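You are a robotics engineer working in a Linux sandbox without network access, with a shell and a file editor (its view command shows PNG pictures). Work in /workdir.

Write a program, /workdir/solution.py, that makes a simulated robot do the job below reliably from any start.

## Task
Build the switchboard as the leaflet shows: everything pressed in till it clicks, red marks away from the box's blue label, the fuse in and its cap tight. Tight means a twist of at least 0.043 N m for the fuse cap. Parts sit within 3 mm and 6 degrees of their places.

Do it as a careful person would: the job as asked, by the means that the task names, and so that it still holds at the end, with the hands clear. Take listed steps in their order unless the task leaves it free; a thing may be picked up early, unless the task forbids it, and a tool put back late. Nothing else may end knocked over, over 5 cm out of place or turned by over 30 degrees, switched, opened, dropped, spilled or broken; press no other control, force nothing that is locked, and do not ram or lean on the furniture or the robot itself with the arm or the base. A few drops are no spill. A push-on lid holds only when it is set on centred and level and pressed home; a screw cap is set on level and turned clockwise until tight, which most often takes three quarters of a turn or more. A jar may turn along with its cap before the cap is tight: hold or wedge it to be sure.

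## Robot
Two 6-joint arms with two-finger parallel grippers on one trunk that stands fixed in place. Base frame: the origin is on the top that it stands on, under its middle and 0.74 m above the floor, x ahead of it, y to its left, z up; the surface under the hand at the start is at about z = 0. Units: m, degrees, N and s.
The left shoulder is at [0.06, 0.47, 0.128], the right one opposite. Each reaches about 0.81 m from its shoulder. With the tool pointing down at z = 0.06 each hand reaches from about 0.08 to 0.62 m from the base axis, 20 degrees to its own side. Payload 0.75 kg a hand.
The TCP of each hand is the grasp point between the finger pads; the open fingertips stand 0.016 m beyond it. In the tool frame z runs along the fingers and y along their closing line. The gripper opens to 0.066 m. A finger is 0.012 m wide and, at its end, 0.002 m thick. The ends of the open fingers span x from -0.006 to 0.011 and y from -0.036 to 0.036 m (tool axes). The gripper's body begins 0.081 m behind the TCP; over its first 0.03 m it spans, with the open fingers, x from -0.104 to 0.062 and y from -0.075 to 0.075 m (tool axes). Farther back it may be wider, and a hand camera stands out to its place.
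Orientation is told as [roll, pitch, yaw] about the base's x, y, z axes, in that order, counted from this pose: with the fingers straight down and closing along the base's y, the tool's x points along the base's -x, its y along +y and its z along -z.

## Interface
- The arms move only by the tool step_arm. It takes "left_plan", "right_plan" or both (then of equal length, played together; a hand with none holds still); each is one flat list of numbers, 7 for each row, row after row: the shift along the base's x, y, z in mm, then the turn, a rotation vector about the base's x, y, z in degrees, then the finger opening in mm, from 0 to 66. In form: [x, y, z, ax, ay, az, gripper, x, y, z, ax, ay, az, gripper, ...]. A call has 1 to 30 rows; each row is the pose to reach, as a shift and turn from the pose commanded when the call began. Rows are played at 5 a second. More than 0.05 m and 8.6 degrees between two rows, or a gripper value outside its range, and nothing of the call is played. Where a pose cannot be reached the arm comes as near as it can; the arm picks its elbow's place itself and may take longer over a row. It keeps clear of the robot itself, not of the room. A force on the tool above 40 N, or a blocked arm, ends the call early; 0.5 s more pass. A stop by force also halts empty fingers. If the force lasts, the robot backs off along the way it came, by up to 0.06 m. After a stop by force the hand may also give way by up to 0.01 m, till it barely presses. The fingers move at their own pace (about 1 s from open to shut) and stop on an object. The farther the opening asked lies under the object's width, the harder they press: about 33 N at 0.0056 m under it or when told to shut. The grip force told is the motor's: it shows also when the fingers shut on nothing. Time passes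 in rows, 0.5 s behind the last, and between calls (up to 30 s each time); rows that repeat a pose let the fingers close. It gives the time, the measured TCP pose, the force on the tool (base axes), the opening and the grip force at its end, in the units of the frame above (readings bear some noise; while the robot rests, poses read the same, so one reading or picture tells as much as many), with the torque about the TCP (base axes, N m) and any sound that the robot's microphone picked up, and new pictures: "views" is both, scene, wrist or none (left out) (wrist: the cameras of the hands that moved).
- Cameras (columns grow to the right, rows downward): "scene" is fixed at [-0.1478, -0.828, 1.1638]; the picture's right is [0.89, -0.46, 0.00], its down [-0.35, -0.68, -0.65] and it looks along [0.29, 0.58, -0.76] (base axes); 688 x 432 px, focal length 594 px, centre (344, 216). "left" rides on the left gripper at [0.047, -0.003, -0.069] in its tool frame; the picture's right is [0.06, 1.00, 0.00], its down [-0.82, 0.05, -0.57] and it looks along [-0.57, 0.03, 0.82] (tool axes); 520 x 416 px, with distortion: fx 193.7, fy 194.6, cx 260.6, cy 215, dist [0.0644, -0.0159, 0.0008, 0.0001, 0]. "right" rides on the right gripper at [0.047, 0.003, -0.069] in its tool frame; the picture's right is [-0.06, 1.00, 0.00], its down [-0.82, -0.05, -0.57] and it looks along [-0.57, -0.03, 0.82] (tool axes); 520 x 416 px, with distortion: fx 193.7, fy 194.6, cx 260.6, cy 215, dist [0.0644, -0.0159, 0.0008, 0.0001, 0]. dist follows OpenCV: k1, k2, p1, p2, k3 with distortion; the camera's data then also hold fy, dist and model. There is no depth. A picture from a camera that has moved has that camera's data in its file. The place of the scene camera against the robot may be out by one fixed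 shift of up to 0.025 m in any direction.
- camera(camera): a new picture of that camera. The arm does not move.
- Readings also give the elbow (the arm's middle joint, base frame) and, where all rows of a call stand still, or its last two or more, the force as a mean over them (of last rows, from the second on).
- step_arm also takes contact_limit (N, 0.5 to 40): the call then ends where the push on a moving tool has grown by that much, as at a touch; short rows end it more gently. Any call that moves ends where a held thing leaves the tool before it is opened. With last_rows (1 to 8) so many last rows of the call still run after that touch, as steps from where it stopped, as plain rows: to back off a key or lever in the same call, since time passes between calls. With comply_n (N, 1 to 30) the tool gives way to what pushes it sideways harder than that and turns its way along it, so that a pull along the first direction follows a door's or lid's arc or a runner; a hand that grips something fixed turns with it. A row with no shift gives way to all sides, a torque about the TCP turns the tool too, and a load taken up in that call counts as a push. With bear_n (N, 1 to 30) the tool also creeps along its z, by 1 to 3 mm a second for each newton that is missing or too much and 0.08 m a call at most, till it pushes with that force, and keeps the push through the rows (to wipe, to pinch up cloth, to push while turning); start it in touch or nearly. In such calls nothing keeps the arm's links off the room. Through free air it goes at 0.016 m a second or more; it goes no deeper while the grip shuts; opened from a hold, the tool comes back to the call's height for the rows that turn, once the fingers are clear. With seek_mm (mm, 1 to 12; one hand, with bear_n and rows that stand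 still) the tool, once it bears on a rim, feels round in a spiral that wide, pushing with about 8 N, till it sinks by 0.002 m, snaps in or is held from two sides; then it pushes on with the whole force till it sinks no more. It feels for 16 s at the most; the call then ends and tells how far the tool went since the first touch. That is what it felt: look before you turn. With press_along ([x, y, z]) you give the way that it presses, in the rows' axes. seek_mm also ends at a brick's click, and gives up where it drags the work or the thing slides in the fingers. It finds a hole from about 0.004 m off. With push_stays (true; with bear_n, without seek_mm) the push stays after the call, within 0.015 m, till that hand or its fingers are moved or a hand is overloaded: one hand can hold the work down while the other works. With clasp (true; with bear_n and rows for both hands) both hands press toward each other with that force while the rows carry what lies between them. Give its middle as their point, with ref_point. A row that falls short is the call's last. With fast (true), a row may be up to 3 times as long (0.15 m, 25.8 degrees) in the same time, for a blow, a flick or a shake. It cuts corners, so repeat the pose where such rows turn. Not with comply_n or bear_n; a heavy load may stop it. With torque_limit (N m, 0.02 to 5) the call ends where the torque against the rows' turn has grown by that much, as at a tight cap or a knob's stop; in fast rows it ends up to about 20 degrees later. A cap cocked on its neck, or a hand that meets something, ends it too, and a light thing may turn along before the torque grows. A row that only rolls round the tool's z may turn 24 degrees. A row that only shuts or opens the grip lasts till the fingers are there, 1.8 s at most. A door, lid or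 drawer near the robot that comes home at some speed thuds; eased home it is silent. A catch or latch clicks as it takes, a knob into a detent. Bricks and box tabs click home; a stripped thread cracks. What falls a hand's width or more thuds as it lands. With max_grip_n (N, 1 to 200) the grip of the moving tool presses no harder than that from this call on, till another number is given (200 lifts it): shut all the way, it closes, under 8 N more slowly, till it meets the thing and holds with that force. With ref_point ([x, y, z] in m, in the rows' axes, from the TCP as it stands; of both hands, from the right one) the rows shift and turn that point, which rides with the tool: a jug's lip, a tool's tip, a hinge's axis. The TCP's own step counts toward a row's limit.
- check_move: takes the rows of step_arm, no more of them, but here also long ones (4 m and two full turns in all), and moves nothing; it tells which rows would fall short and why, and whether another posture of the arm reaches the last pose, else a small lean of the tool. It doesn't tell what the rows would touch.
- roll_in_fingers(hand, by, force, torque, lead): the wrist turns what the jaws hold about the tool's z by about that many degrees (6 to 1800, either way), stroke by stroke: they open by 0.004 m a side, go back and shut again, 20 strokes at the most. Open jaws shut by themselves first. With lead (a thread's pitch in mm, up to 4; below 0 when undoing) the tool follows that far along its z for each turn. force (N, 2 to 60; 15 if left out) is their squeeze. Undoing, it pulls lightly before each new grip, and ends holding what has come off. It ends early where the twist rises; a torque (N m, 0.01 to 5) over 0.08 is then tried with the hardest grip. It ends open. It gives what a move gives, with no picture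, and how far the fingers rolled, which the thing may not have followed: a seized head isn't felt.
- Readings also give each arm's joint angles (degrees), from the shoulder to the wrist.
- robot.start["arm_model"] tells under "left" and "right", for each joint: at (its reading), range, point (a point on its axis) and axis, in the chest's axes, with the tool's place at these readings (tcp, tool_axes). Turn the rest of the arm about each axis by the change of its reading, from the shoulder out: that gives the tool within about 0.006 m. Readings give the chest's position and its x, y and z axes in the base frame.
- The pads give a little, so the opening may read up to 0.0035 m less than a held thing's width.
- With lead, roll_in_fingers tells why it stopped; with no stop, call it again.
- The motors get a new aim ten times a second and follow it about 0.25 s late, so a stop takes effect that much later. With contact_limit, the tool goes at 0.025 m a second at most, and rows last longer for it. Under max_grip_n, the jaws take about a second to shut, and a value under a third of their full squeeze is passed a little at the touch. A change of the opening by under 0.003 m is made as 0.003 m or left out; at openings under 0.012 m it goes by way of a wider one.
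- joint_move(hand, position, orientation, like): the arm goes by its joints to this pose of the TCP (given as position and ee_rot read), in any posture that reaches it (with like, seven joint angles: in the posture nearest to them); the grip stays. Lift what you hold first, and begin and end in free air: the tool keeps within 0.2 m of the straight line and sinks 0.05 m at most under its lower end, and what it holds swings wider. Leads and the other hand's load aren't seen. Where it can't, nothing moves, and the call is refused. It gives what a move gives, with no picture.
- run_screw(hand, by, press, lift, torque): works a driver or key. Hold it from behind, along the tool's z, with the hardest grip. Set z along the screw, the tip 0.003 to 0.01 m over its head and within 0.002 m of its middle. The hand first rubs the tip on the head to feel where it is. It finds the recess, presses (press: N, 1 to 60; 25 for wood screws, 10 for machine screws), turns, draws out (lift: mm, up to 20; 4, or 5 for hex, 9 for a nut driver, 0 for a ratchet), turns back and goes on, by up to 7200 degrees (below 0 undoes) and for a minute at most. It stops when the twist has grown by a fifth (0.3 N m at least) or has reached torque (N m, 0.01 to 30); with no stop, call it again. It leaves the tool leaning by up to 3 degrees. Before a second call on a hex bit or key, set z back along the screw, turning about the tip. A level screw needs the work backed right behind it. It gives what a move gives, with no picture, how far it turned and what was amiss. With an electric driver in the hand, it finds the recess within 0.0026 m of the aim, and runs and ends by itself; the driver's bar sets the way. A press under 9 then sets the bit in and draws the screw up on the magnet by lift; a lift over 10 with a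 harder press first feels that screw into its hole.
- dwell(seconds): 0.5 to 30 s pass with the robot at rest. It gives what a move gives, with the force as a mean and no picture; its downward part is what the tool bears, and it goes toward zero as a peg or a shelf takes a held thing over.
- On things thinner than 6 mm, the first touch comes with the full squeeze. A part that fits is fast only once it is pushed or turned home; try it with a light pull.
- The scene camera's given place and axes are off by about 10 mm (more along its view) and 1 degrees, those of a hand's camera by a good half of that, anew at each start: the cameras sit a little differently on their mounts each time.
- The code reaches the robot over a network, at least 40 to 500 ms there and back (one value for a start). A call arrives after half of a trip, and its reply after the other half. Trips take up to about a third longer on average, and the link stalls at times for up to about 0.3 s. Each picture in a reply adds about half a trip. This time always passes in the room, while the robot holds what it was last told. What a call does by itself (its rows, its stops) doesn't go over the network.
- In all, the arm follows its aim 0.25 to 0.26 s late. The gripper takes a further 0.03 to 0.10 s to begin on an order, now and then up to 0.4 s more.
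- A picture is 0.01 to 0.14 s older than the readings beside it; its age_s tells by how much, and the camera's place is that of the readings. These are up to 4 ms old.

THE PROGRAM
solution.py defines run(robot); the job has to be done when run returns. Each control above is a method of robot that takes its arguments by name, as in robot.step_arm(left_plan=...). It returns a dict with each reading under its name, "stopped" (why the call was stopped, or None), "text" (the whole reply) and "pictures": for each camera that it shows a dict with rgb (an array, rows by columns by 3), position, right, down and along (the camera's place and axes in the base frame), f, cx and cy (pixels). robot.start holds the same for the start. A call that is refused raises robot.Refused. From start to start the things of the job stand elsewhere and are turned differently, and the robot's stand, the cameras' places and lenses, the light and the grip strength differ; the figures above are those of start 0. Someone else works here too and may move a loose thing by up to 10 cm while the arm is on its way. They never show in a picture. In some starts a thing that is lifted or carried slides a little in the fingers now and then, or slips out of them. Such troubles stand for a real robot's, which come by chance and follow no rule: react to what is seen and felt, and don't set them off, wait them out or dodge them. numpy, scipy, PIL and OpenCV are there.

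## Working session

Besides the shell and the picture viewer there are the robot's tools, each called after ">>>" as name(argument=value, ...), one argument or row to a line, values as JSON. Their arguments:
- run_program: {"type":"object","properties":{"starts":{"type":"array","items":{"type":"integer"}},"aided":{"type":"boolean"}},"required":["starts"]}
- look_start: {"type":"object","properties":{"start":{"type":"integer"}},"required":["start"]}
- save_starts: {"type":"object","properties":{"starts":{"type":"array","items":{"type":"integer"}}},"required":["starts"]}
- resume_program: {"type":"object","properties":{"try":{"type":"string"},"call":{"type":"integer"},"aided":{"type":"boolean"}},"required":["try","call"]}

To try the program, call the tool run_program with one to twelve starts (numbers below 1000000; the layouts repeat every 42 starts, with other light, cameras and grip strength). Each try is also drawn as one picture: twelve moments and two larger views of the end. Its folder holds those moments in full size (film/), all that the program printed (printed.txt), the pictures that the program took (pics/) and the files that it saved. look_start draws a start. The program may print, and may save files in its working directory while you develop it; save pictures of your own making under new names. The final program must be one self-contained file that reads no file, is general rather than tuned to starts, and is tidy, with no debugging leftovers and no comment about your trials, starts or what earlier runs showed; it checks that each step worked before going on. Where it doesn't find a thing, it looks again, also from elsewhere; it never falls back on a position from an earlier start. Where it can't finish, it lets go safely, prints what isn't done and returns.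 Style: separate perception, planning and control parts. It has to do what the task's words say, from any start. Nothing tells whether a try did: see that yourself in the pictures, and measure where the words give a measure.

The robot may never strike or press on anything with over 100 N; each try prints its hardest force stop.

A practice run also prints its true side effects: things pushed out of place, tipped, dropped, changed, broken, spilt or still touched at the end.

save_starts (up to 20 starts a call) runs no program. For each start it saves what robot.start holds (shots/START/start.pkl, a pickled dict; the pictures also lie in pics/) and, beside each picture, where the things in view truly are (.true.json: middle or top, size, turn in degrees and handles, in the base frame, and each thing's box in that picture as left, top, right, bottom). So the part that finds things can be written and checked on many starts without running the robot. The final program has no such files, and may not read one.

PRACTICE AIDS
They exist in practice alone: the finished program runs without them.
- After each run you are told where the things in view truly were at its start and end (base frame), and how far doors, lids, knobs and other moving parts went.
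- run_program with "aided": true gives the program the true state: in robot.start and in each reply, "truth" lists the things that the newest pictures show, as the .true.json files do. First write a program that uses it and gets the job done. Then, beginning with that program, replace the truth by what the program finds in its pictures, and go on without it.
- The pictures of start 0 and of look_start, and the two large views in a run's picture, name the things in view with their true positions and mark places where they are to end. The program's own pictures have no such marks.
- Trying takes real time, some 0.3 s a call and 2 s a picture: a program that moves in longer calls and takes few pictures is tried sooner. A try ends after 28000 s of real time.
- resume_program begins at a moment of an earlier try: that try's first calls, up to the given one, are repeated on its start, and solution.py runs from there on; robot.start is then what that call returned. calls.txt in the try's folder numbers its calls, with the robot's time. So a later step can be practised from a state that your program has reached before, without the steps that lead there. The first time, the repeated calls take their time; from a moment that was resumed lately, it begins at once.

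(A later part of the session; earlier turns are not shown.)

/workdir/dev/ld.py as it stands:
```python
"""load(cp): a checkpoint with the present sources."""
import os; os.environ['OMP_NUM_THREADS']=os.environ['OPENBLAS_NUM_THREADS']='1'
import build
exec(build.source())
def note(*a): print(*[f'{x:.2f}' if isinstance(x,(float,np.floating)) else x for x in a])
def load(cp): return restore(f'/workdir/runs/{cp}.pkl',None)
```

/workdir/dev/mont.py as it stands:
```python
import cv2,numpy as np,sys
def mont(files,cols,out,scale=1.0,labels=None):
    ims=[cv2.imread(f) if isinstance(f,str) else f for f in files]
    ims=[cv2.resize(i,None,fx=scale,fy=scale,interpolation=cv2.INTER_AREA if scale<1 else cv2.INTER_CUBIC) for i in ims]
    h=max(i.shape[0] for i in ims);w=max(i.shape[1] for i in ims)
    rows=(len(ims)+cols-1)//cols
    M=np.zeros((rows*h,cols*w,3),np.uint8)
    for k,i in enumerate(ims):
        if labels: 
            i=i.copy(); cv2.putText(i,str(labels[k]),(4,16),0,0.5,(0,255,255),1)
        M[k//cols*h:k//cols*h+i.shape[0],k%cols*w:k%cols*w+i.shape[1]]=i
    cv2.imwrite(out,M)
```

```bash
cd /workdir; sed -n 250,440p src/30_vision.py; cat dev/go.sh dev/x_go.py dev/x_drop.py dev/t53.py dev/t41.py
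```

```text
    def outline(error):
        back = inverse(mounted(error))
        return [edge_normals(view, apply(back, p), steps @ back[:3, :3].T)[:2] for view, p in zip(views, points)]

    tries = np.pad(lattice(*[np.arange(-20, 21, 2)] * 3), ((0, 0), (0, 3)))
    worth = np.zeros(len(tries))
    for view, p, (_, normals) in zip(views, points, outline(np.zeros(6))):
        light = np.minimum(np.log(cv2.GaussianBlur(view.image.mean(2), (0, 0), 2.5)), np.log(90))
        pixels = view.project(apply(inverse(mounted(tries)), p[::2]))
        outer, inner = (cv2.remap(light, (pixels + s * normals[::2]).astype(np.float32), None, cv2.INTER_LINEAR,
                                  borderMode=cv2.BORDER_REPLICATE) for s in (4, -4))
        worth += (outer - inner).sum(1)
    error = tries[worth.argmax()]
    for spread in (4, 3, 2, 1.5):
        marks = []
        for view, (pixels, normals) in zip(views, outline(error)):
            found, height = nearest_peaks(*edge_profiles(view, pixels, normals, np.full((len(pixels), 3), 50.0), 8), 0, spread)
            marks.append((pixels + found[:, None] * normals, normals, np.clip(height / 0.3, 0, 1)))

        def misses(trial):
            return np.concatenate([((pixels - mark) * normals).sum(1) * weight
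                                   for (pixels, _), (mark, normals, weight) in zip(outline(trial), marks)]
                                  + [trial / (10, 10, 10, 1.2, 1.2, 1.2)])
        result = least_squares(misses, error, loss='cauchy', f_scale=0.15 * spread, max_nfev=12)
        error = result.x
    sharp = np.concatenate([weight for _, _, weight in marks]) > 0.5
    return mounted(error), np.mean(sharp & (np.abs(result.fun[:-6]) < 0.6))


def match_template(view, labels, camera, shape, rest, seed, span):
    """The pose near a seed, resting so on the table, that explains the most pixels, and the area it explains."""
    corners = apply(rest, shape.corners)
    height, radius = corners[:, 2].max() * 0.85, norm(corners[:, :2]).max()
    cell = max(1.2, radius / 22)
    slant = norm(seed[:2] - camera[:2, 3]) / max(camera[2, 3] - height, 20)
    inner = int((radius + height * min(slant, 1.5)) / cell) + 1
    outer = inner + int(span / cell) + 1
    steps = np.arange(-outer, outer + 1) * cell
    ground = lattice(steps + seed[0], steps + seed[1], [height]).reshape(len(steps), len(steps), 3)
    seen = view.label_at(apply(inverse(camera), ground), labels)
    evidence = {c: np.where(seen < 0, np.float32(-0.1), SUPPORT[c, seen]) for c in set(shape.classes)}
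    core = slice(outer - inner, outer + inner + 1)
    rays = ground[core, core].reshape(-1, 3) - camera[:3, 3]
    near = np.flatnonzero(norm(np.cross(unit(rays), np.r_[seed[:2], height / 2] - camera[:3, 3])) < shape.radius + 4)
    turns = shape.turns if rest[2, 2] > 0.99 else 1
    best = (-np.inf, None)
    for yaw in np.arange(0, 2 * np.pi / turns, min(15 * DEG, 7 / radius)):
        pose = planar(seed[0], seed[1], yaw) @ rest
        depth, solid, _ = shape.cast(apply(inverse(pose), camera[:3, 3]), rays[near] @ pose[:3, :3])
        template = np.full(len(rays), -1)
        template[near] = np.where(np.isfinite(depth), shape.classes[solid], -1)
        template = template.reshape(2 * inner + 1, -1)
        worth = sum(cv2.matchTemplate(e, (template == c).astype(np.float32), cv2.TM_CCORR) for c, e in evidence.items())
        if worth.max() * cell ** 2 > best[0]:
            offset = (np.array(np.unravel_index(worth.argmax(), worth.shape)) - (outer - inner)) * cell
            best = worth.max() * cell ** 2, shift(np.r_[offset, 0]) @ pose
    return best


class Backdrop:
    """A picture held against the known things: how far each pixel speaks for a paint in front of them instead."""

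    def __init__(self, view, camera, scene):
        self.view, self.eye, self.back, free = view, camera[:3, 3], inverse(camera), ~view.hidden.ravel()
        self.depth, _, _, colour, normal = render(scene, view.rays(np.indices(view.labels.shape).reshape(2, -1)[::-1].T))
        surface = 2 * colour.sum(1) + (normal @ camera[2, :3] > 0.7)
        seen, odd = np.reshape(tones(view.image), (3, -1)).T, np.zeros(len(free))

        def oddness(misses):
            return np.minimum(0.5 * (misses ** 2).sum(1), 3)
        for number in np.unique(surface[free]):
            misses = seen[free & (surface == number)] - np.median(seen[free & (surface == number)], 0)
            odd[free & (surface == number)] = oddness(misses / (1.5 * np.median(np.abs(misses), 0) + (0.08, 0.04, 0.04)))
        weight = free * np.where(ndimage.morphological_gradient(surface.reshape(view.labels.shape), 3).ravel(), 0.3, 1)
        self.gain = np.zeros((GREEN + 1, 2, len(free)), np.float32)
        for paint, (*means, scatter) in PAINT_TONES.items():
            self.gain[paint] = [weight * (odd - oddness((seen - mean) / scatter)) for mean in means]

    def evidence(self, points, classes, on_top):
        """How far the picture speaks for paints of these classes at these points."""
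        points = apply(self.back, points)
        pixels = np.rint(self.view.project(points)).astype(int)
        inside = ((pixels >= 0) & (pixels < self.view.size)).all(-1)
        cells = (pixels[..., 1] * self.view.size[0] + pixels[..., 0]) * inside
        return self.gain[classes, on_top, cells] * (inside & (points[..., 2] < self.depth[cells] + 2))


def fit_to_backdrops(backdrops, shape, places, gaps, random):
    """The poses, however tilted and near one of these places, that the pictures agree on best, and their worths."""
    points, normals, classes = shape.surface(random)

    def agreed(each):
        return (np.sum(each, 0) - np.max(each, 0) / 2) / (len(each) - 0.5)

    def worth(poses, count):
        placed, outward = apply(poses, points[:count]), normals[:count] @ np.swapaxes(poses[:, :3, :3], 1, 2)
        on_top = (outward[..., 2] > 0.6).astype(int)
        seen = [(backdrop.evidence(placed, classes[:count], on_top) * (outward * unit(backdrop.eye - placed)).sum(-1).clip(0)).mean(1)
                for backdrop in backdrops]
        room = gaps(placed - 2 * outward)
        sunk, afloat = np.clip(-room, 0, 2).mean(1), np.maximum(room.min(1) - 100 / count - 3, 0)
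        return 4 * agreed(seen) - min(count / 40, 4) * sunk - afloat / 20

    def worths(poses, count):
        return np.concatenate([worth(some, count) for some in np.array_split(poses.reshape(-1, 4, 4), poses.size * count // 10 ** 6 + 1)])

    anchors = random.integers(len(points), size=len(places))
    best = np.argsort(-agreed([backdrop.evidence(places, classes[anchors], 1) for backdrop in backdrops]))[:400]
    best = np.repeat(best, 40)
    anchors = np.array([random.choice(np.flatnonzero(classes == paint), 40) for paint in classes[anchors[best[::40]]]]).ravel()
    tilts = random.normal(size=(len(best), 3)) * random.uniform(0, 0.6 if len(shape.rests) > 1 else 0.3, (len(best), 1))
    turns = turn(tilts) @ turn(random.uniform(0, 2 * np.pi, (len(best), 1)) * Z) @ random.choice(shape.rests, len(best))[:, :3, :3]
    poses, centred = rigid(turns, places[best]) @ shift(-points[anchors]), shift(shape.middle)
    scores = worths(poses, 50)
    for keep, step, count in [(200, 6, 50)] * 2 + [(60, 4, 100)] * 3 + [(24, 2.5, 250)] * 4 + [(16, 1.2, 400)] * 4:
        poses = poses[np.argsort(-scores)[:keep]]
        moves = random.normal(size=(keep, 30, 6)) * random.uniform(0.2, 1, (keep, 30, 1)) * step
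        moves[..., 3:] *= 1.5 / shape.radius
        moves[:, 0] = 0
        tries = poses[:, None] @ centred @ twist(moves) @ inverse(centred)
        scores = worths(tries, count).reshape(keep, -1)
        poses, scores = tries[np.arange(keep), scores.argmax(1)], scores.max(1)
    return poses, scores


def window(view, shape, pose, margin):
    """The pixels round a shape, thinned out where there are many, and the size of their grid."""
    corners = apply(pose, shape.corners)
    if corners[:, 2].max() < 15:
        return np.zeros((0, 2), int), (0, 0), 1
    pixels = view.project(corners[corners[:, 2] >= 15])
    low = np.maximum(pixels.min(0) - margin, 0).astype(int)
    high = np.minimum(pixels.max(0) + margin + 1, view.size).astype(int)
    step = 1 + int(np.sqrt(np.prod(np.maximum(high - low, 0))) / 90)
    columns, rows = (np.arange(a, b, step) for a, b in zip(low, high))
    return lattice(rows, columns)[:, ::-1].astype(int), (len(rows), len(columns)), step


class Likeness:
    """How well the pixels' classes bear out a shape at a pose, among other shapes.

    shown: the share of it that is in view; inside: the share of that which has the right class; bare: the
    share that shows the table instead; around: the share of its surround that shows the table or the others.
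    """

    def __init__(self, view, shape, pose, others):
        self.shown = self.inside = self.bare = self.around = self.area = 0.0
        pixels, size, step = window(view, shape, pose, 6)
        if not len(pixels):
            return
        rays = view.rays(pixels)
        _, item, expected, _, _ = render([(shape, pose), *others], rays)
        whole = render([(shape, pose)], rays)[1] == 0
        seen, free = view.labels[pixels[:, 1], pixels[:, 0]], ~view.hidden[pixels[:, 1], pixels[:, 0]]
        mine = (item == 0) & free
        ring = ndimage.binary_dilation(whole.reshape(size), iterations=max(2, 5 // step))
        ring = (ring & ~ndimage.binary_dilation(whole.reshape(size))).ravel() & free
        if mine.any() and ring.any():
            framed = view.project(apply(pose, shape.points))
            self.shown = mine.sum() / whole.sum() * ((framed > 0) & (framed < view.size)).all(1).mean()
            self.inside, self.bare = np.mean(SUPPORT[expected[mine], seen[mine]] > 0.5), np.mean(seen[mine] == TABLE)
            self.around = np.mean((seen[ring] == TABLE) | (item[ring] > 0))
            self.area = mine.sum() * step ** 2


def variant_support(view, variants, others):
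    """For each of several (shape, pose) pairs with one outline, how well its face's markings match the picture."""
    pixels, size, step = window(view, *variants[0], 4)
    rays = view.rays(pixels)
    drawn = [render([variant], rays) for variant in variants]
    solid = np.all([depth < np.inf for depth, *_ in drawn], 0)
    solid &= (drawn[0][0] < render(others, rays)[0]) & ~view.hidden[pixels[:, 1], pixels[:, 0]]
    face = np.any([normal @ pose[:3, 2] > 0.9 for (*_, normal), (_, pose) in zip(drawn, variants)], 0)
    telling = ndimage.binary_erosion((solid & face).reshape(size))
    if telling.sum() < 20:
        return np.zeros(len(variants))

    def logs(colours, blur):
        return np.log(cv2.GaussianBlur(colours.reshape(*size, 3).astype(np.float32), (0, 0), blur) + 15)[telling]
    seen = logs(view.image[pixels[:, 1], pixels[:, 0]], 0.6)
    misses = np.array([logs(colour, 0.6 + 0.5 / step) - seen for _, _, _, colour, _ in drawn])
    plain = np.ptp(misses, axis=0).max(1)
    misses -= np.median(misses[0, plain <= np.percentile(plain, 20) + 0.02], 0).clip(-0.9, 0.9).mean()
    misses -= np.median(misses, 1, keepdims=True).clip(-0.08, 0.08)
    costs = 0.5 * misses.mean(2) ** 2 + 6 * misses.var(2)
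    return -8 * step ** 2 * np.minimum(costs, 0.5).sum(1)
#!/bin/bash
# go.sh RUN LEFT [cpname]: builds a program that goes on from a checkpoint, and tells the call
cd /workdir; cp=${3:-$2}; sed "s#CP#$1/cp_$cp#; s#LEFT#$2#" dev/x_go.py > /tmp/x_go.py; python dev/build.py /tmp/x_go.py; grep "CHECKPOINT $cp " runs/$1/notes.txt

def run(robot):
    job = restore('/workdir/runs/CP.pkl', robot)
    for t in job.world.things: t.fallen = getattr(t, "fallen", False)
    job.worker.troubles = Trouble, robot.Refused, np.linalg.LinAlgError
    job.earlier_clicks = job.worker.clicks()
    for arm in job.worker.arms.values(): arm.adrift = getattr(arm, 'adrift', False)
    for t in job.world.things: t.fallen = getattr(t, "fallen", False)
    job.work(list(job.steps())[-LEFT:])

_follow = Worker.follow
_state = dict(step=0, done=set(), rng=None)
CHANCE = {'knob': 0.9, 'fuse cap': 0.9, 'fuse': 0.6, 'frame': 0.35}
def follow(self, hand, path, **o):
    rng = _state['rng']
    if self.load is not None and len(path) > 8 and _state['step'] not in _state['done'] and _sys._getframe(1).f_code.co_name == 'travel':
        _state['done'].add(_state['step'])
        if rng.random() < CHANCE.get(self.load.kind, 0.22):
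            where = np.array([apply(self.world.hand_pose(hand, q) @ self.load.pose, self.load.shape.middle) for q in path])
            over = np.flatnonzero(self.world.box.shape.distance(apply(inverse(self.world.box.pose), where * (1, 1, 0) + 20 * Z)) < 5)
            k = rng.choice(over) if len(over) and rng.random() < (0.4 if self.load.kind in ('knob', 'fuse', 'fuse cap') else 0.9) else rng.integers(2, len(path))
            arm = self.arms[hand]; _follow(self, hand, path[:max(k, 1)])
            note('DROP', self.load.kind, where[max(k, 1) - 1].round(), 'in box', apply(inverse(self.world.box.pose), where[max(k, 1) - 1]).round())
            arm.jaws = OPEN; arm.play(list(arm.aim(np.array(path[max(k, 1) - 1:k + 3]), 0)) + [arm.aim(path[min(k + 2, len(path) - 1)], 0)] * 3); self.rise(hand, 20); arm.set_jaws(0)
            self.check_load(hand)
    return _follow(self, hand, path, **o)
Worker.follow = follow
_persist = Job.persist
def persist(self, step):
    _state['step'] += 1
    return _persist(self, step)
Job.persist = persist
def run(robot):
    _state['rng'] = np.random.default_rng(int(abs(robot.start['left_position'][0] * 1e4 + robot.start['right_position'][1] * 3e4)) + 1)
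    job = Job(robot)
    job.work(list(job.steps()))
from t41 import *
ld.fallen_case=lambda *a:0
rows=[]
for n in sys.argv[1:]:
    truth,(w,views,(kind,place))=case('038_start8/fallen_'+n)
    print([(t['name'],np.round(np.array(t['centre'])*1000),t['tilt']) for t in truth if 'cap' in t['name'] or 'holder' in t['name']])
    room=lambda p:60-w.box.shape.distance(apply(inverse(w.box.pose),p))
    pose=w.guess_fallen(views,kind,place,room)
    if pose is not None: rows.append(show(views[-4:],w,SHAPES[kind],pose,40))
cv2.imwrite('m1.png',np.vstack(rows))
from t38 import *
import ld,time
def show(views,w,shape,pose,r=45):
    row=[]
    for v in (views*2)[:4]:
        c=apply(pose,shape.middle); s=160/r
        img=crop(v,w,rgb(v),c,r,s); x0=np.clip(v.project(apply(inverse(w.camera(v)),c)).astype(int),0,(519,415))
        M=inverse(w.camera(v))@pose; vis=((shape.sides*(inverse(M)[:3,3]-shape.points)[:,None]).sum(-1)>0).any(1)
        for p in v.project(apply(M,shape.points[vis])): cv2.circle(img,tuple(int(x) for x in np.clip(((p-x0+r+.5)*s-.5)*8,-9e4,9e4)),7,(255,0,255),-1,cv2.LINE_AA,3)
        row.append(cv2.resize(img,(300,300)))
    return np.hstack(row)
if __name__=='__main__':
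  rows=[]
  for f in sys.argv[1:]:
    truth,(w,views,kind)=case(f)
    b=[t for t in truth if 'box' in t['name']][0]
    t=[t for t in truth if 'switch m' in t['name'] and t['tilt']>90][0]
    c=(np.array(t['centre'])-b['centre'])*1000+apply(w.box.pose,20*Z)
    rng=np.random.default_rng(0)
    bd=[Backdrop(v,w.camera(v),w.scene(v)) for v in views]
    pose,worth=fit_to_backdrops(bd,SHAPES['switch'],c+rng.normal(size=(20000,3))*1.5,rng)
    print(f,c,worth,apply(pose,SHAPES['switch'].middle),np.degrees(np.arccos(pose[2,2])),[t.kind for t in w.things if np.hypot(*(w.pose_of(t)[:2,3]-c[:2]))<90])
    rows.append(show(views,w,SHAPES['switch'],pose))
  cv2.imwrite('m1.png',np.vstack(rows))
```

```bash
cd /workdir; grep -v "route\|check \|WIDE\|SLID\|cpu\|gone\|   bear\|measure" runs/044_start329/notes.txt | awk '$1+0>=780 && $1+0<=1250' | cut -c1-170 | head -120
```

```text
(no output)
```

```bash
cd /workdir; cat dev/n dev/pp; head -5 runs/044_start329/notes.txt; dev/n 044_start329 790 1010 170 | grep -v "route\|check \|WIDE\|cpu\|gone\|   bear\|measure" | head -90; cat dev/t38.py
```

```text
#!/bin/bash
awk -v a=$2 -v b=$3 -F'[][ ]' '$2>=a && $2<b' /workdir/runs/$1/notes.txt | grep -v "route\|check\|  mark " | cut -c1-${4:-170}
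#!/usr/bin/env python
import cv2,pickle,numpy as np,sys
L=pickle.load(open(f'/workdir/runs/{sys.argv[1]}/log.pkl','rb'))
ks=np.array([k for k,(n,kw,r) in enumerate(L) if k and r.get('pictures')]); out=[]
for a in sys.argv[2:]:
    k=ks[np.abs(ks-int(a)).argmin()]; p=list(L[k][2]['pictures'].values())[0]; im=cv2.imdecode(p['rgb'],1)[...,::-1].copy(); cv2.putText(im,str(k),(5,20),0,0.7,(255,255,255),2); out.append(im)
n=3 if len(out)>4 else 2
out+=[out[0]*0]*(-len(out)%n)
cv2.imwrite('/workdir/m1.png',np.vstack([np.hstack(out[i:i+n]) for i in range(0,len(out),n)]))
[6 p3] left mount [ 1.51  1.23 -0.13  0.07  0.   -0.36] 0.88
[14 p6] right mount [-0.89 -0.54 -7.65  0.59 -0.86  0.  ] 0.88
[85 p32]   fix_box [0.58, 0.67, 0.57, 0.63]
[85 p32]   fix_box [0.78, 0.79, 0.78]
[85 p32]   fix_box [0.89, 0.88, 0.89]
[791 p200]   take regulator 16 True [-0.01  0.01 -0.   -0.    0.01 -0.  ]
[793 p201]   take regulator 0 True [-0.02  0.02 -0.01 -0.01  0.02  0.  ]
[796 p201]   grip [ 0.17  0.24 -0.16] opening 43.90 45.00
[798 p202]   held [ 0.23 -0.07  0.2  -0.11 -0.18 -0.02]
[798 p202]   plan regulator 0.00 [('r', 1, 0, 0.0)] 1 1
[802 p204]   align [-0.42 -0.33  1.49 -0.    0.03 -0.13] [-0.02  0.06 -0.13  0.08 -0.02 -0.04] True
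[806 p204]    borne 13.56 [-0.4  0.  11. ]
[810 p204]   insert [0. 0. 0.] [ 0.81  0.5  -3.15 -0.3   0.06  0.32]
[811 p205]   inserted [ 0.38  0.3  -2.98 -0.31  0.04  0.18]
[811 p205]   let go at 2.02
[814 p206]   rest [ 0.06  0.28  1.68 -0.37  0.06 -0.  ]
[814 p206]   face regulator [[-150.0, -150.0, -150.0, -150.0], [-149.0, -148.0, 0.0, -150.0]] 2
[820 p207]    borne 5.48 [1.  0.9 4.1]
[823 p207]     heard heard: snap
[827 p208]   pushed regulator True True [ 0.06 -0.01  0.06  0.09 -0.02 -0.04]
[827 p208]   SEATED 8 regulator True [ 0.06 -0.01  0.06  0.09 -0.02 -0.04]
[827 p208] CHECKPOINT 5 call 827
[828 p208]   plan frame 7.00 [('r', 0, 0, 0.0), ('r', 1, 0, 0.0)] 2 2
[831 p209]   take frame 16 True [ 0.04 -0.03  0.11  0.05 -0.03  0.01]
[833 p210]   take frame 0 True [ 0.07 -0.08  0.13  0.09  0.04  0.03]
[837 p210]   grip [-0.62  0.71 -0.68] opening 57.30 58.60
[839 p211]   held [-0.77  0.11 -0.04  0.5  -0.37  0.06]
[839 p211]   plan frame 0.00 [('r', 1, 0, 0.0)] 1 1
[845 p213]   align [ 0.44  0.86 -1.26  0.06 -0.18 -0.24] [ 0.41  1.36  0.22  0.31 -0.13  0.03] True
[849 p213]    HOVER 1.70
[854 p213]    borne 1.51 [1.5 2.2 9.3]
[858 p213]   insert [0. 0. 0.] [ 0.03  0.07  1.62  0.07 -0.07 -0.01]
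[858 p213]   inserted [ 0.03  0.07  1.62  0.07 -0.07 -0.01]
[863 p213]     heard heard: snap
[867 p214]   SEATED frame 0 frame True [ 0.05  0.03  0.63 -0.19 -0.09  0.1 ]
[867 p214] CHECKPOINT 4 call 867
[867 p214]   plan frame 14.00 [('l', 0, 0, 0.0), ('l', 2, 0, 0.0), ('r', 2, 0, 0.0), ('r', 1, 0, 0.0)] 3 4
[872 p215]   take frame 16 True [-0.12 -0.04  0.02 -0.01  0.03 -0.04]
[874 p216]   take frame 0 True [-0.16 -0.06  0.02 -0.02  0.03 -0.06]
[877 p216]   grip [ 0.48  0.14 -0.3 ] opening 57.30 58.60
[879 p217]   held [ 0.59  0.08  0.28  0.18 -0.07  0.08]
[879 p217]   plan frame 7.00 [('l', 2, 0, 0.0), ('r', 2, 0, 0.0), ('r', 1, 0, 0.0)] 2 3
[882 p217] TROUBLE the frame slipped out of the fingers
[882 p217]   SEARCH frame [238.79 -58.38   0.  ] [[260.0, 415.0, 10.0], [562.0, -88.0, 12.0], [564.0, -181.0, 15.0], [360.0, 384.0, 11.0], [604.0, -261.0, 22.0], [269.0, 
[885 p218]   adopt? frame True [253. -47.   7.] score 1.00 in 0.84 around 0.73 shown 1.00 0
[885 p218]   plan frame 7.00 [('r', 0, 0, 0.0), ('r', 1, 0, 0.0)] 2 2
[889 p219]   take frame 16 True [-0.18 -0.15  0.19  0.07  0.03 -0.07]
[891 p220]   take frame 0 True [-0.32 -0.17  0.26 -0.02 -0.05 -0.14]
[893 p220]   grip [ 0.3  -0.15  0.47] opening 57.30 58.60
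[895 p221]   held [ 0.44 -0.01  0.74  0.01 -0.13 -0.02]
[895 p221]   plan frame 0.00 [('r', 1, 0, 0.0)] 1 1
[896 p221] TROUBLE the frame slipped out of the fingers
[896 p221]   SEARCH frame [ 365.8  -124.96    0.  ] [[260.0, 415.0, 10.0], [562.0, -88.0, 12.0], [564.0, -181.0, 15.0], [360.0, 384.0, 11.0], [604.0, -261.0, 22.0], [275.
[901 p222]   adopt? frame True [ 268. -120.    4.] score 1.00 in 0.73 around 0.83 shown 0.70 0
[901 p222]   plan frame 7.00 [('r', 0, 0, 0.0), ('r', 1, 0, 0.0)] 2 2
[906 p223]   take frame 16 True [-0.63 -0.3   0.25 -0.12  0.01 -0.02]
[908 p224]   take frame 0 True [-0.8  -0.3   0.36 -0.1  -0.02 -0.02]
[913 p224]   grip [ 0.39  0.91 -1.42] opening 57.30 58.60
[915 p225]   held [ 0.47 -0.1  -1.32 -0.38 -0.1  -0.05]
[915 p225]   plan frame 0.22 [('r', 1, 0, 0.2)] 1 1
[920 p227]   align [ 0.27  0.89  0.16 -0.1  -0.14  0.02] [ 0.17  0.13 -0.09 -0.14 -0.13  0.05] True
[926 p227]    borne 8.75 [-0.2 -0.2 11.6]
[930 p227]   insert [0. 0. 0.] [ 0.53 -0.39  8.93  0.2  -0.34  0.04]
[933 p228]   align [-0.53 -0.49  1.   -0.04  0.09  0.19] [ 0.91  0.29  0.13 -0.14  0.13  0.17] True
[937 p228]    borne 9.18 [0.8 1.6 8.7]
[941 p228]   insert [0.   1.56 0.  ] [ 0.08 -0.26  9.18 -0.24 -0.1   0.01]
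[944 p229]   align [ 0.7   0.86 -0.58 -0.14 -0.12  0.2 ] [ 0.19 -0.08 -0.06 -0.09  0.09  0.01] True
[947 p229]    borne 9.52 [ 0.  -0.1  7.2]
[951 p229]   insert [-0.   -1.56 -0.  ] [-0.12 -2.79  9.72 -0.13 -0.01  0.02]
[954 p230]   align [-1.66 -0.61  0.25 -0.02  0.04 -0.09] [-0.91  0.24  0.33 -0.08  0.17 -0.2 ] True
[959 p230]    borne 8.62 [ 0.2 -0.2  8.1]
[963 p230]   insert [2.08 0.   0.  ] [ 2.24 -0.61  9.23 -0.02  0.15  0.01]
[966 p231]   align [ 0.21  0.11 -1.19 -0.12  0.3   0.26] [ 0.49  0.02  0.07 -0.1   0.35  0.15] True
[971 p231]    borne 8.98 [-0.2 -0.2  8.3]
[975 p231]   insert [-2.08 -0.   -0.  ] [-1.77 -1.06  9.18 -0.12 -0.11 -0.43]
[978 p232]   align [ 0.29  0.16 -0.04 -0.03 -0.13  0.06] [ 0.39  0.1  -0.04 -0.01 -0.21  0.1 ] True
[981 p232]    borne 8.54 [-0.8  0.5 10.3]
[985 p232]   insert [0. 0. 0.] [-0.21 -0.36  9.45  0.07 -0.02  0.17]
[986 p232] TROUBLE the frame did not go into its place
[987 p232]   plan frame 0.16 [('r', 2, 0, 0.2)] 11 1
[992 p233]   set down [-0.09  0.27  0.39 -0.11 -0.01 -0.17]
[994 p234]   plan frame 7.00 [('r', 0, 0, 0.0), ('r', 1, 0, 0.0)] 2 2
[996 p235]   take frame 16 True [-0.16  0.2   0.1   0.05  0.    0.  ]
[998 p236]   take frame 0 True [-0.25  0.16  0.17 -0.03 -0.03 -0.  ]
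[1001 p236]   grip [ 0.44 -0.7   0.65] opening 57.30 58.60
[1003 p237]   held [ 0.5   0.    0.92  0.07 -0.04  0.01]
[1003 p237]   plan frame 0.00 [('r', 1, 0, 0.0)] 1 1
[1008 p239]   align [ 0.58 -0.46 -0.37  0.08 -0.04 -0.11] [ 0.23 -0.23 -0.05  0.01  0.01 -0.06] True
from ld import *
from ld import _register
import pickle,sys
from mont import mont
def case(f):
    _register()
    class U(pickle.Unpickler):
        def persistent_load(s,p): return None
    return U(open('/workdir/runs/'+f+'.pkl','rb')).load()
PAL=np.array([(90,110,80),(255,255,255),(0,0,0),(160,120,110),(60,170,220),(0,0,255),(0,255,0),(255,0,255)],np.uint8)
def crop(v,w,img,c,r=75,s=3):
    x,y=v.project(apply(inverse(w.camera(v)),c)).astype(int); x=np.clip(x,0,519); y=np.clip(y,0,415)
    return cv2.resize(np.pad(img,((r,r),(r,r),(0,0)))[y:y+2*r,x:x+2*r],None,fx=s,fy=s,interpolation=cv2.INTER_CUBIC)
def rgb(v): return (255*np.clip(v.image[:,:,::-1]/220,0,1)**.7).astype(np.uint8)
if __name__=='__main__':
    rows=[[],[],[]]
    for f in sys.argv[1:]:
        truth,(w,views,kind)=case(f)
        for v in views:
            c=apply(w.box.pose,40*Z); L=w.against_scene(v)
            m=(EVIDENCE[SHAPES[kind].classes[:2]].max(0)[L]>0.9)&(L>=0)
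            rows[0].append(crop(v,w,rgb(v),c,100,1.6)); rows[1].append(crop(v,w,PAL[v.labels],c,100,1.6)); rows[2].append(crop(v,w,PAL[np.where(m,7,L//7)],c,100,1.6))
    cv2.imwrite('m1.png',np.vstack([np.hstack(r) for r in rows]))
```

```bash
cd /workdir; dev/pp 044_start329 889 891 906 908
```

```text
(no output)
```

View /workdir/m1.png

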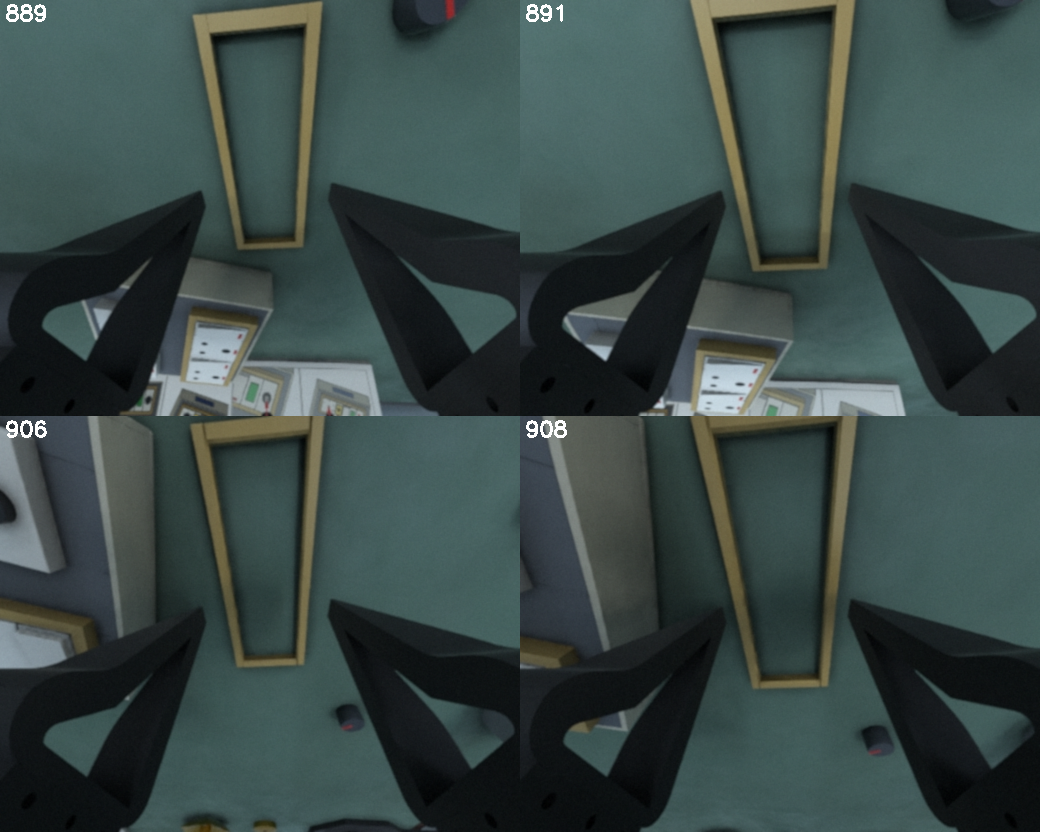

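```bash
cd /workdir; grep -n "stop " runs/044_start334/notes.txt | cut -c1-250; cat dev/lg.py; n=$(grep "stop " runs/044_start334/notes.txt | head -1 | sed 's/^\[\([0-9]*\).*/\1/'); dev/n 044_start334 $((n-25)) $((n+15)) 200; python dev/lg.py 044_start334 $((n-5)) $((n+8))
```

```text
369:[790 p179] stop left stopped in row 1 (left hand): the held thing left the tool; the commanded pose is now the measured one
378:[819 p187] stop left stops so far: 1, the hardest at 46 N | stopped in row 3 (left hand): the force on the tool passed its limit at 46 N (the readings are from after the stop); the commanded pose is now the measured one
379:[821 p187] stop left stops so far: 2, the hardest at 49 N | stopped in row 3 (left hand): the force on the tool passed its limit at 49 N (the readings are from after the stop); the commanded pose is now the measured one
380:[823 p187] stop left stops so far: 3, the hardest at 49 N | stopped in row 3 (left hand): the force on the tool passed its limit at 44 N (the readings are from after the stop); the commanded pose is now the measured one
import pickle,sys,numpy as np
np.set_printoptions(precision=1,suppress=True,linewidth=220)
L=pickle.load(open(f'/workdir/runs/{sys.argv[1]}/log.pkl','rb'))
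for i in range(int(sys.argv[2]),int(sys.argv[3])):
    n,kw,r=L[i]
    if n!='step_arm': print(i,n,r['text'][:100]); continue
    h='left' if 'left_plan' in kw else 'right'
    p=np.reshape(kw[h+'_plan'],(-1,7))
    print(i,h[0],len(p),p[-1],np.array(r[h+'_position'])*1000,r[h+'_wrist_force'],np.delete(np.array(r[h+'_joint angles']),2), (r['stopped'] or '')[:30])
[770 p175]    borne 4.72 [ 0.8 -0.5 10.2]
[772 p175]    bear 10 [0.3 0.2 9.9] [ 0.77 -1.19 -0.68]
[773 p175]    bear 15 [ 0.1 -0.5 13.6] [ 0.66 -0.98 -0.7 ]
[774 p175]    bear 20 [-1.   1.  18.4] [ 0.66 -0.88 -0.79]
[775 p175]    bear 24 [ 0.7  0.5 20.1] [ 0.56 -0.78 -0.9 ]
[776 p175]     heard heard: snap
[776 p175]    bear 28 [ 1.  -2.1 22.4] [ 0.46 -0.78 -1.69]
[780 p176]   pushed frame True True [ 0.04  0.02  0.15  0.07 -0.01 -0.09]
[780 p176]   SEATED frame 0 frame True [ 0.04  0.02  0.15  0.07 -0.01 -0.09]
[780 p176] CHECKPOINT 4 call 780
[780 p176]   plan frame 7.00 [('l', 0, 0, 0.0), ('l', 1, 0, 0.0)] 2 2
[782 p177]   take frame 16 True [ 0.11  0.04  0.02 -0.03  0.13 -0.14]
[784 p178]   take frame 0 True [ 0.16  0.04  0.02 -0.05  0.19 -0.21]
[786 p178]   grip [-0.33  0.34  0.47] opening 57.40 58.60
[788 p179]   held [-0.85  0.08  0.59  0.13  0.25  0.09]
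[788 p179]   plan frame 0.00 [('l', 1, 0, 0.0)] 1 1
[790 p179] stop left stopped in row 1 (left hand): the held thing left the tool; the commanded pose is now the measured one
[790 p179] TROUBLE the frame slipped out of the fingers
[790 p179]   SEARCH frame [312.8  181.76   0.  ] [[472.0, 190.0, 21.0], [462.0, 87.0, 19.0], [201.0, -233.0, 19.0], [218.0, 250.0, 12.0], [114.0, -245.0, 22.0], [74.0, 335.0, 22.0], [102.0, 260.0, 17.
[800 p182]   FALLEN? frame 3 1.10 0.39 middle [317.79 226.47  38.92] tilt 67.16
785 l 5 [  0.2   0.1 -16.2  -0.1   0.   -0.1  66. ] [451.5 353.4  21.3] [-0.6, 0.3, -0.4] [ 17.2  21.  102.5  -1.5  57.8 107.6] 
786 l 2 [0. 0. 0. 0. 0. 0. 0.] [451.5 353.4  21.4] [1.1, 0.0, 0.7] [ 17.2  21.  102.5  -1.5  57.9 107.5] 
787 l 7 [-0.5  0.2 40.6 -0.  -0.1  0.   0. ] [451.1 353.5  60.2] [1.2, -1.3, -1.0] [ 17.2  17.3  99.8  -1.4  64.3 107.3] 
788 l 1 [0. 0. 0. 0. 0. 0. 0.] [451.1 353.5  60.2] [1.9, 0.2, -0.8] [ 17.2  17.3  99.8  -1.4  64.3 107.3] 
789 l 30 [-140.1 -167.3   91.4    1.6    1.  -119.5    0. ] [315.8 185.8 151.6] [2.6, -3.9, 0.4] [48.7  6.6 96.5 -1.4 77.8 19.3] 
790 l 17 [-83.8 -46.3 -52.5   1.2   0.4 -55.    0. ] [313.3 184.3 151.7] [-1.2, 0.1, -0.5] [49.2  6.5 96.7 -1.4 77.8 18.4] stopped in row 1 (left hand): 
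791 l 15 [ 9.2  4.3 -8.1  5.9 40.7 45.7 66. ] [323.3 189.5 141.2] [-2.0, 1.5, -0.8] [ 33.   24.   82.3  28.1 102.8  48.8] 
792 l 1 [ 0.  0.  0.  0.  0.  0. 66.] [323.3 189.5 141.3] [-0.9, 1.5, -1.3] [ 33.   24.   82.2  28.1 102.9  48.8] 
793 l 25 [ -19.5   46.8  -21.8   11.5  -27.  -146.6   66. ] [303.8 235.1 120.2] [1.9, -3.6, -0.7] [ 67.1  -1.3 123.6 -47.3  65.3 -33.9] 
794 l 12 [-36.5 -44.   17.3  27.5 -14.2 -55.4  66. ] [266.2 191.9 139.8] [0.0, -0.1, 1.2] [ 79.2 -10.6 138.4 -74.   51.6 -64.1] 
795 l 1 [ 0.  0.  0.  0.  0.  0. 66.] [266.2 192.  139.8] [0.3, -0.8, -0.5] [ 79.2 -10.6 138.4 -74.   51.6 -64.1] 
796 check_move every row is in reach
797 l 21 [ 58.5 247.5  97.4 -69.7   8.  128.1  66. ] [325.2 437.1 234. ] [-0.1, 0.4, -1.9] [ 24.2 -19.5 112.  -23.2  87.8 -15.2] 
```

```bash
cd /workdir; dev/n 044_start334 800 850 200;  python dev/lg.py 044_start334 812 830; dev/pp 044_start334 804 812 814 816
```

```text
[800 p182]   FALLEN? frame 3 1.10 0.39 middle [317.79 226.47  38.92] tilt 67.16
[810 p185]   adopt? frame True [288. 228.   4.] score 0.70 in 0.76 around 0.66 shown 0.66 0
[812 p185]   plan frame 23.80 [('l', 0, 7, 0.8), ('l', 2, 7, 0.0), ('l', 2, 0, 0.0), ('l', 1, 0, 0.0)] 12 4
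[815 p186]   take frame 16 True [-0.22 -0.62  0.07  0.    0.01 -0.04]
[817 p187]    SLID frame True 0.10 0.90 [-0.56 -3.01 -0.12  4.61  6.6   3.16]
[817 p187]   take frame 0 True [-0.73 -3.66 -0.13  4.78  6.5   3.12]
[819 p187] stop left stops so far: 1, the hardest at 46 N | stopped in row 3 (left hand): the force on the tool passed its limit at 46 N (the readings are from after the stop); the commanded pose is n
[821 p187] stop left stops so far: 2, the hardest at 49 N | stopped in row 3 (left hand): the force on the tool passed its limit at 49 N (the readings are from after the stop); the commanded pose is n
[823 p187] stop left stops so far: 3, the hardest at 49 N | stopped in row 3 (left hand): the force on the tool passed its limit at 44 N (the readings are from after the stop); the commanded pose is n
[824 p187]   grip [-2.8  -0.46  4.16] opening 7.90 6.40
[826 p188]    measure box False score 0.07 len 620 in 0.56 shown 0.18 d [ 0.08  0.15 -0.05 -0.   -0.   -0.05]
[826 p188]   held [-3.02 -1.25  4.38 -0.48  0.14 -0.53]
[828 p188]   plan frame 7.03 [('l', 2, 7, 0.0), ('l', 2, 0, 0.0), ('l', 1, 0, 0.0)] 2 3
[832 p189]    measure frame False score 0.46 len 442 in 0.42 shown 0.57 d [ 0.    0.16 -0.05 -0.03  0.01 -0.35]
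[835 p189]   set down [-0.19 -0.57 -0.11 -0.05  0.18 -0.  ]
[838 p190]   plan frame 7.00 [('l', 0, 0, 0.0), ('l', 1, 0, 0.0)] 2 2
[842 p191]   take frame 16 True [-0.25 -0.01  0.2  -0.35  0.13  0.1 ]
[844 p192]   take frame 0 True [-0.25  0.03  0.28 -0.4   0.1   0.12]
[846 p192]   grip [-0.81  0.64 -1.03] opening 57.40 58.60
[848 p193]   held [-1.1   0.05 -1.28  0.08 -0.16 -0.11]
[848 p193]   plan frame 0.07 [('l', 1, 0, 0.1)] 1 1
812 check_move every row is in reach
813 l 29 [ -94.1    0.4    6.1  -62.9  -46.3 -124.4   20.4] [278.1 261.8  94.8] [2.6, -2.3, -1.0] [ 38.3   1.7 115.4   8.4  73.3 -80.4] 
814 l 23 [-24.4   7.3 -37.2  -4.  -18.5 -78.5  20.4] [252.1 269.8  60.6] [-0.5, -0.1, -0.2] [  49.5   -8.8  134.5   -6.3   48.6 -140.8] 
815 l 1 [ 0.   0.   0.   0.   0.   0.  20.4] [252.1 269.8  60.6] [-0.6, 0.7, -0.4] [  49.5   -8.8  134.5   -6.3   48.6 -140.8] 
816 l 6 [  0.4   0.2 -24.3  -0.1   0.1  -0.1  20.4] [252.9 270.3  35.9] [0.8, -0.3, -0.5] [  49.4   -5.2  136.6   -6.9   43.  -140.2] 
817 l 1 [ 0.   0.   0.   0.   0.   0.  20.4] [252.9 270.2  35.9] [0.7, 0.0, -0.4] [  49.4   -5.2  136.6   -6.9   43.  -140.2] 
818 l 6 [ -2.5   1.7 -24.5  -6.8  -4.5   2.9  20.4] [251.4 271.7  16.5] [-8.1, 8.2, 22.9] [  48.9   -6.4  144.5   -8.6   27.9 -135. ] 
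819 l 4 [-0.4  0.1 -1.2  0.1  0.1 -0.  20.4] [251.5 271.8  16.6] [-1.4, 2.9, 7.7] [  49.    -6.5  144.6   -9.1   27.8 -134.2] stopped in row 3 (left hand): 
820 l 4 [-1.7  0.4 -4.8  0.3  0.6 -0.2 20.4] [251.4 271.7  16.5] [-8.9, 7.9, 24.6] [  48.9   -6.5  144.7   -8.6   27.6 -134.7] 
821 l 4 [-1.6  0.5 -4.6  0.6  0.5 -0.3 20.4] [251.4 271.9  16.6] [-0.7, 2.3, 7.6] [  48.8   -6.6  144.7   -8.6   27.6 -134.8] stopped in row 3 (left hand): 
822 l 4 [-1.6  0.3 -4.8  0.6  0.6 -0.3 20.4] [251.4 271.6  16.5] [-9.6, 10.8, 24.6] [  48.9   -6.5  144.7   -8.8   27.6 -134.6] 
823 l 4 [-1.3  0.3 -4.4  0.5  0.5 -0.3 20.4] [251.4 271.8  16.6] [-1.6, 2.0, 8.5] [  48.9   -6.5  144.6   -8.8   27.7 -134.6] stopped in row 3 (left hand): 
824 l 2 [0. 0. 0. 0. 0. 0. 0.] [252.4 272.   16.8] [0.8, 1.2, 0.5] [  48.8   -6.5  144.6   -9.1   27.6 -133.2] 
825 l 7 [ 1.   0.9 40.6 -0.2 -0.1  1.4  0. ] [251.9 272.9  56.1] [-1.4, 0.6, -0.8] [  48.8  -13.5  141.5   -6.8   37.6 -135.7] 
826 l 1 [0. 0. 0. 0. 0. 0. 0.] [251.8 273.2  56. ] [-0.1, 0.6, 0.4] [  48.8  -13.5  141.5   -6.9   37.7 -135.7] 
827 check_move every row is in reach
828 check_move every row is in reach
829 check_move every row is in reach
```

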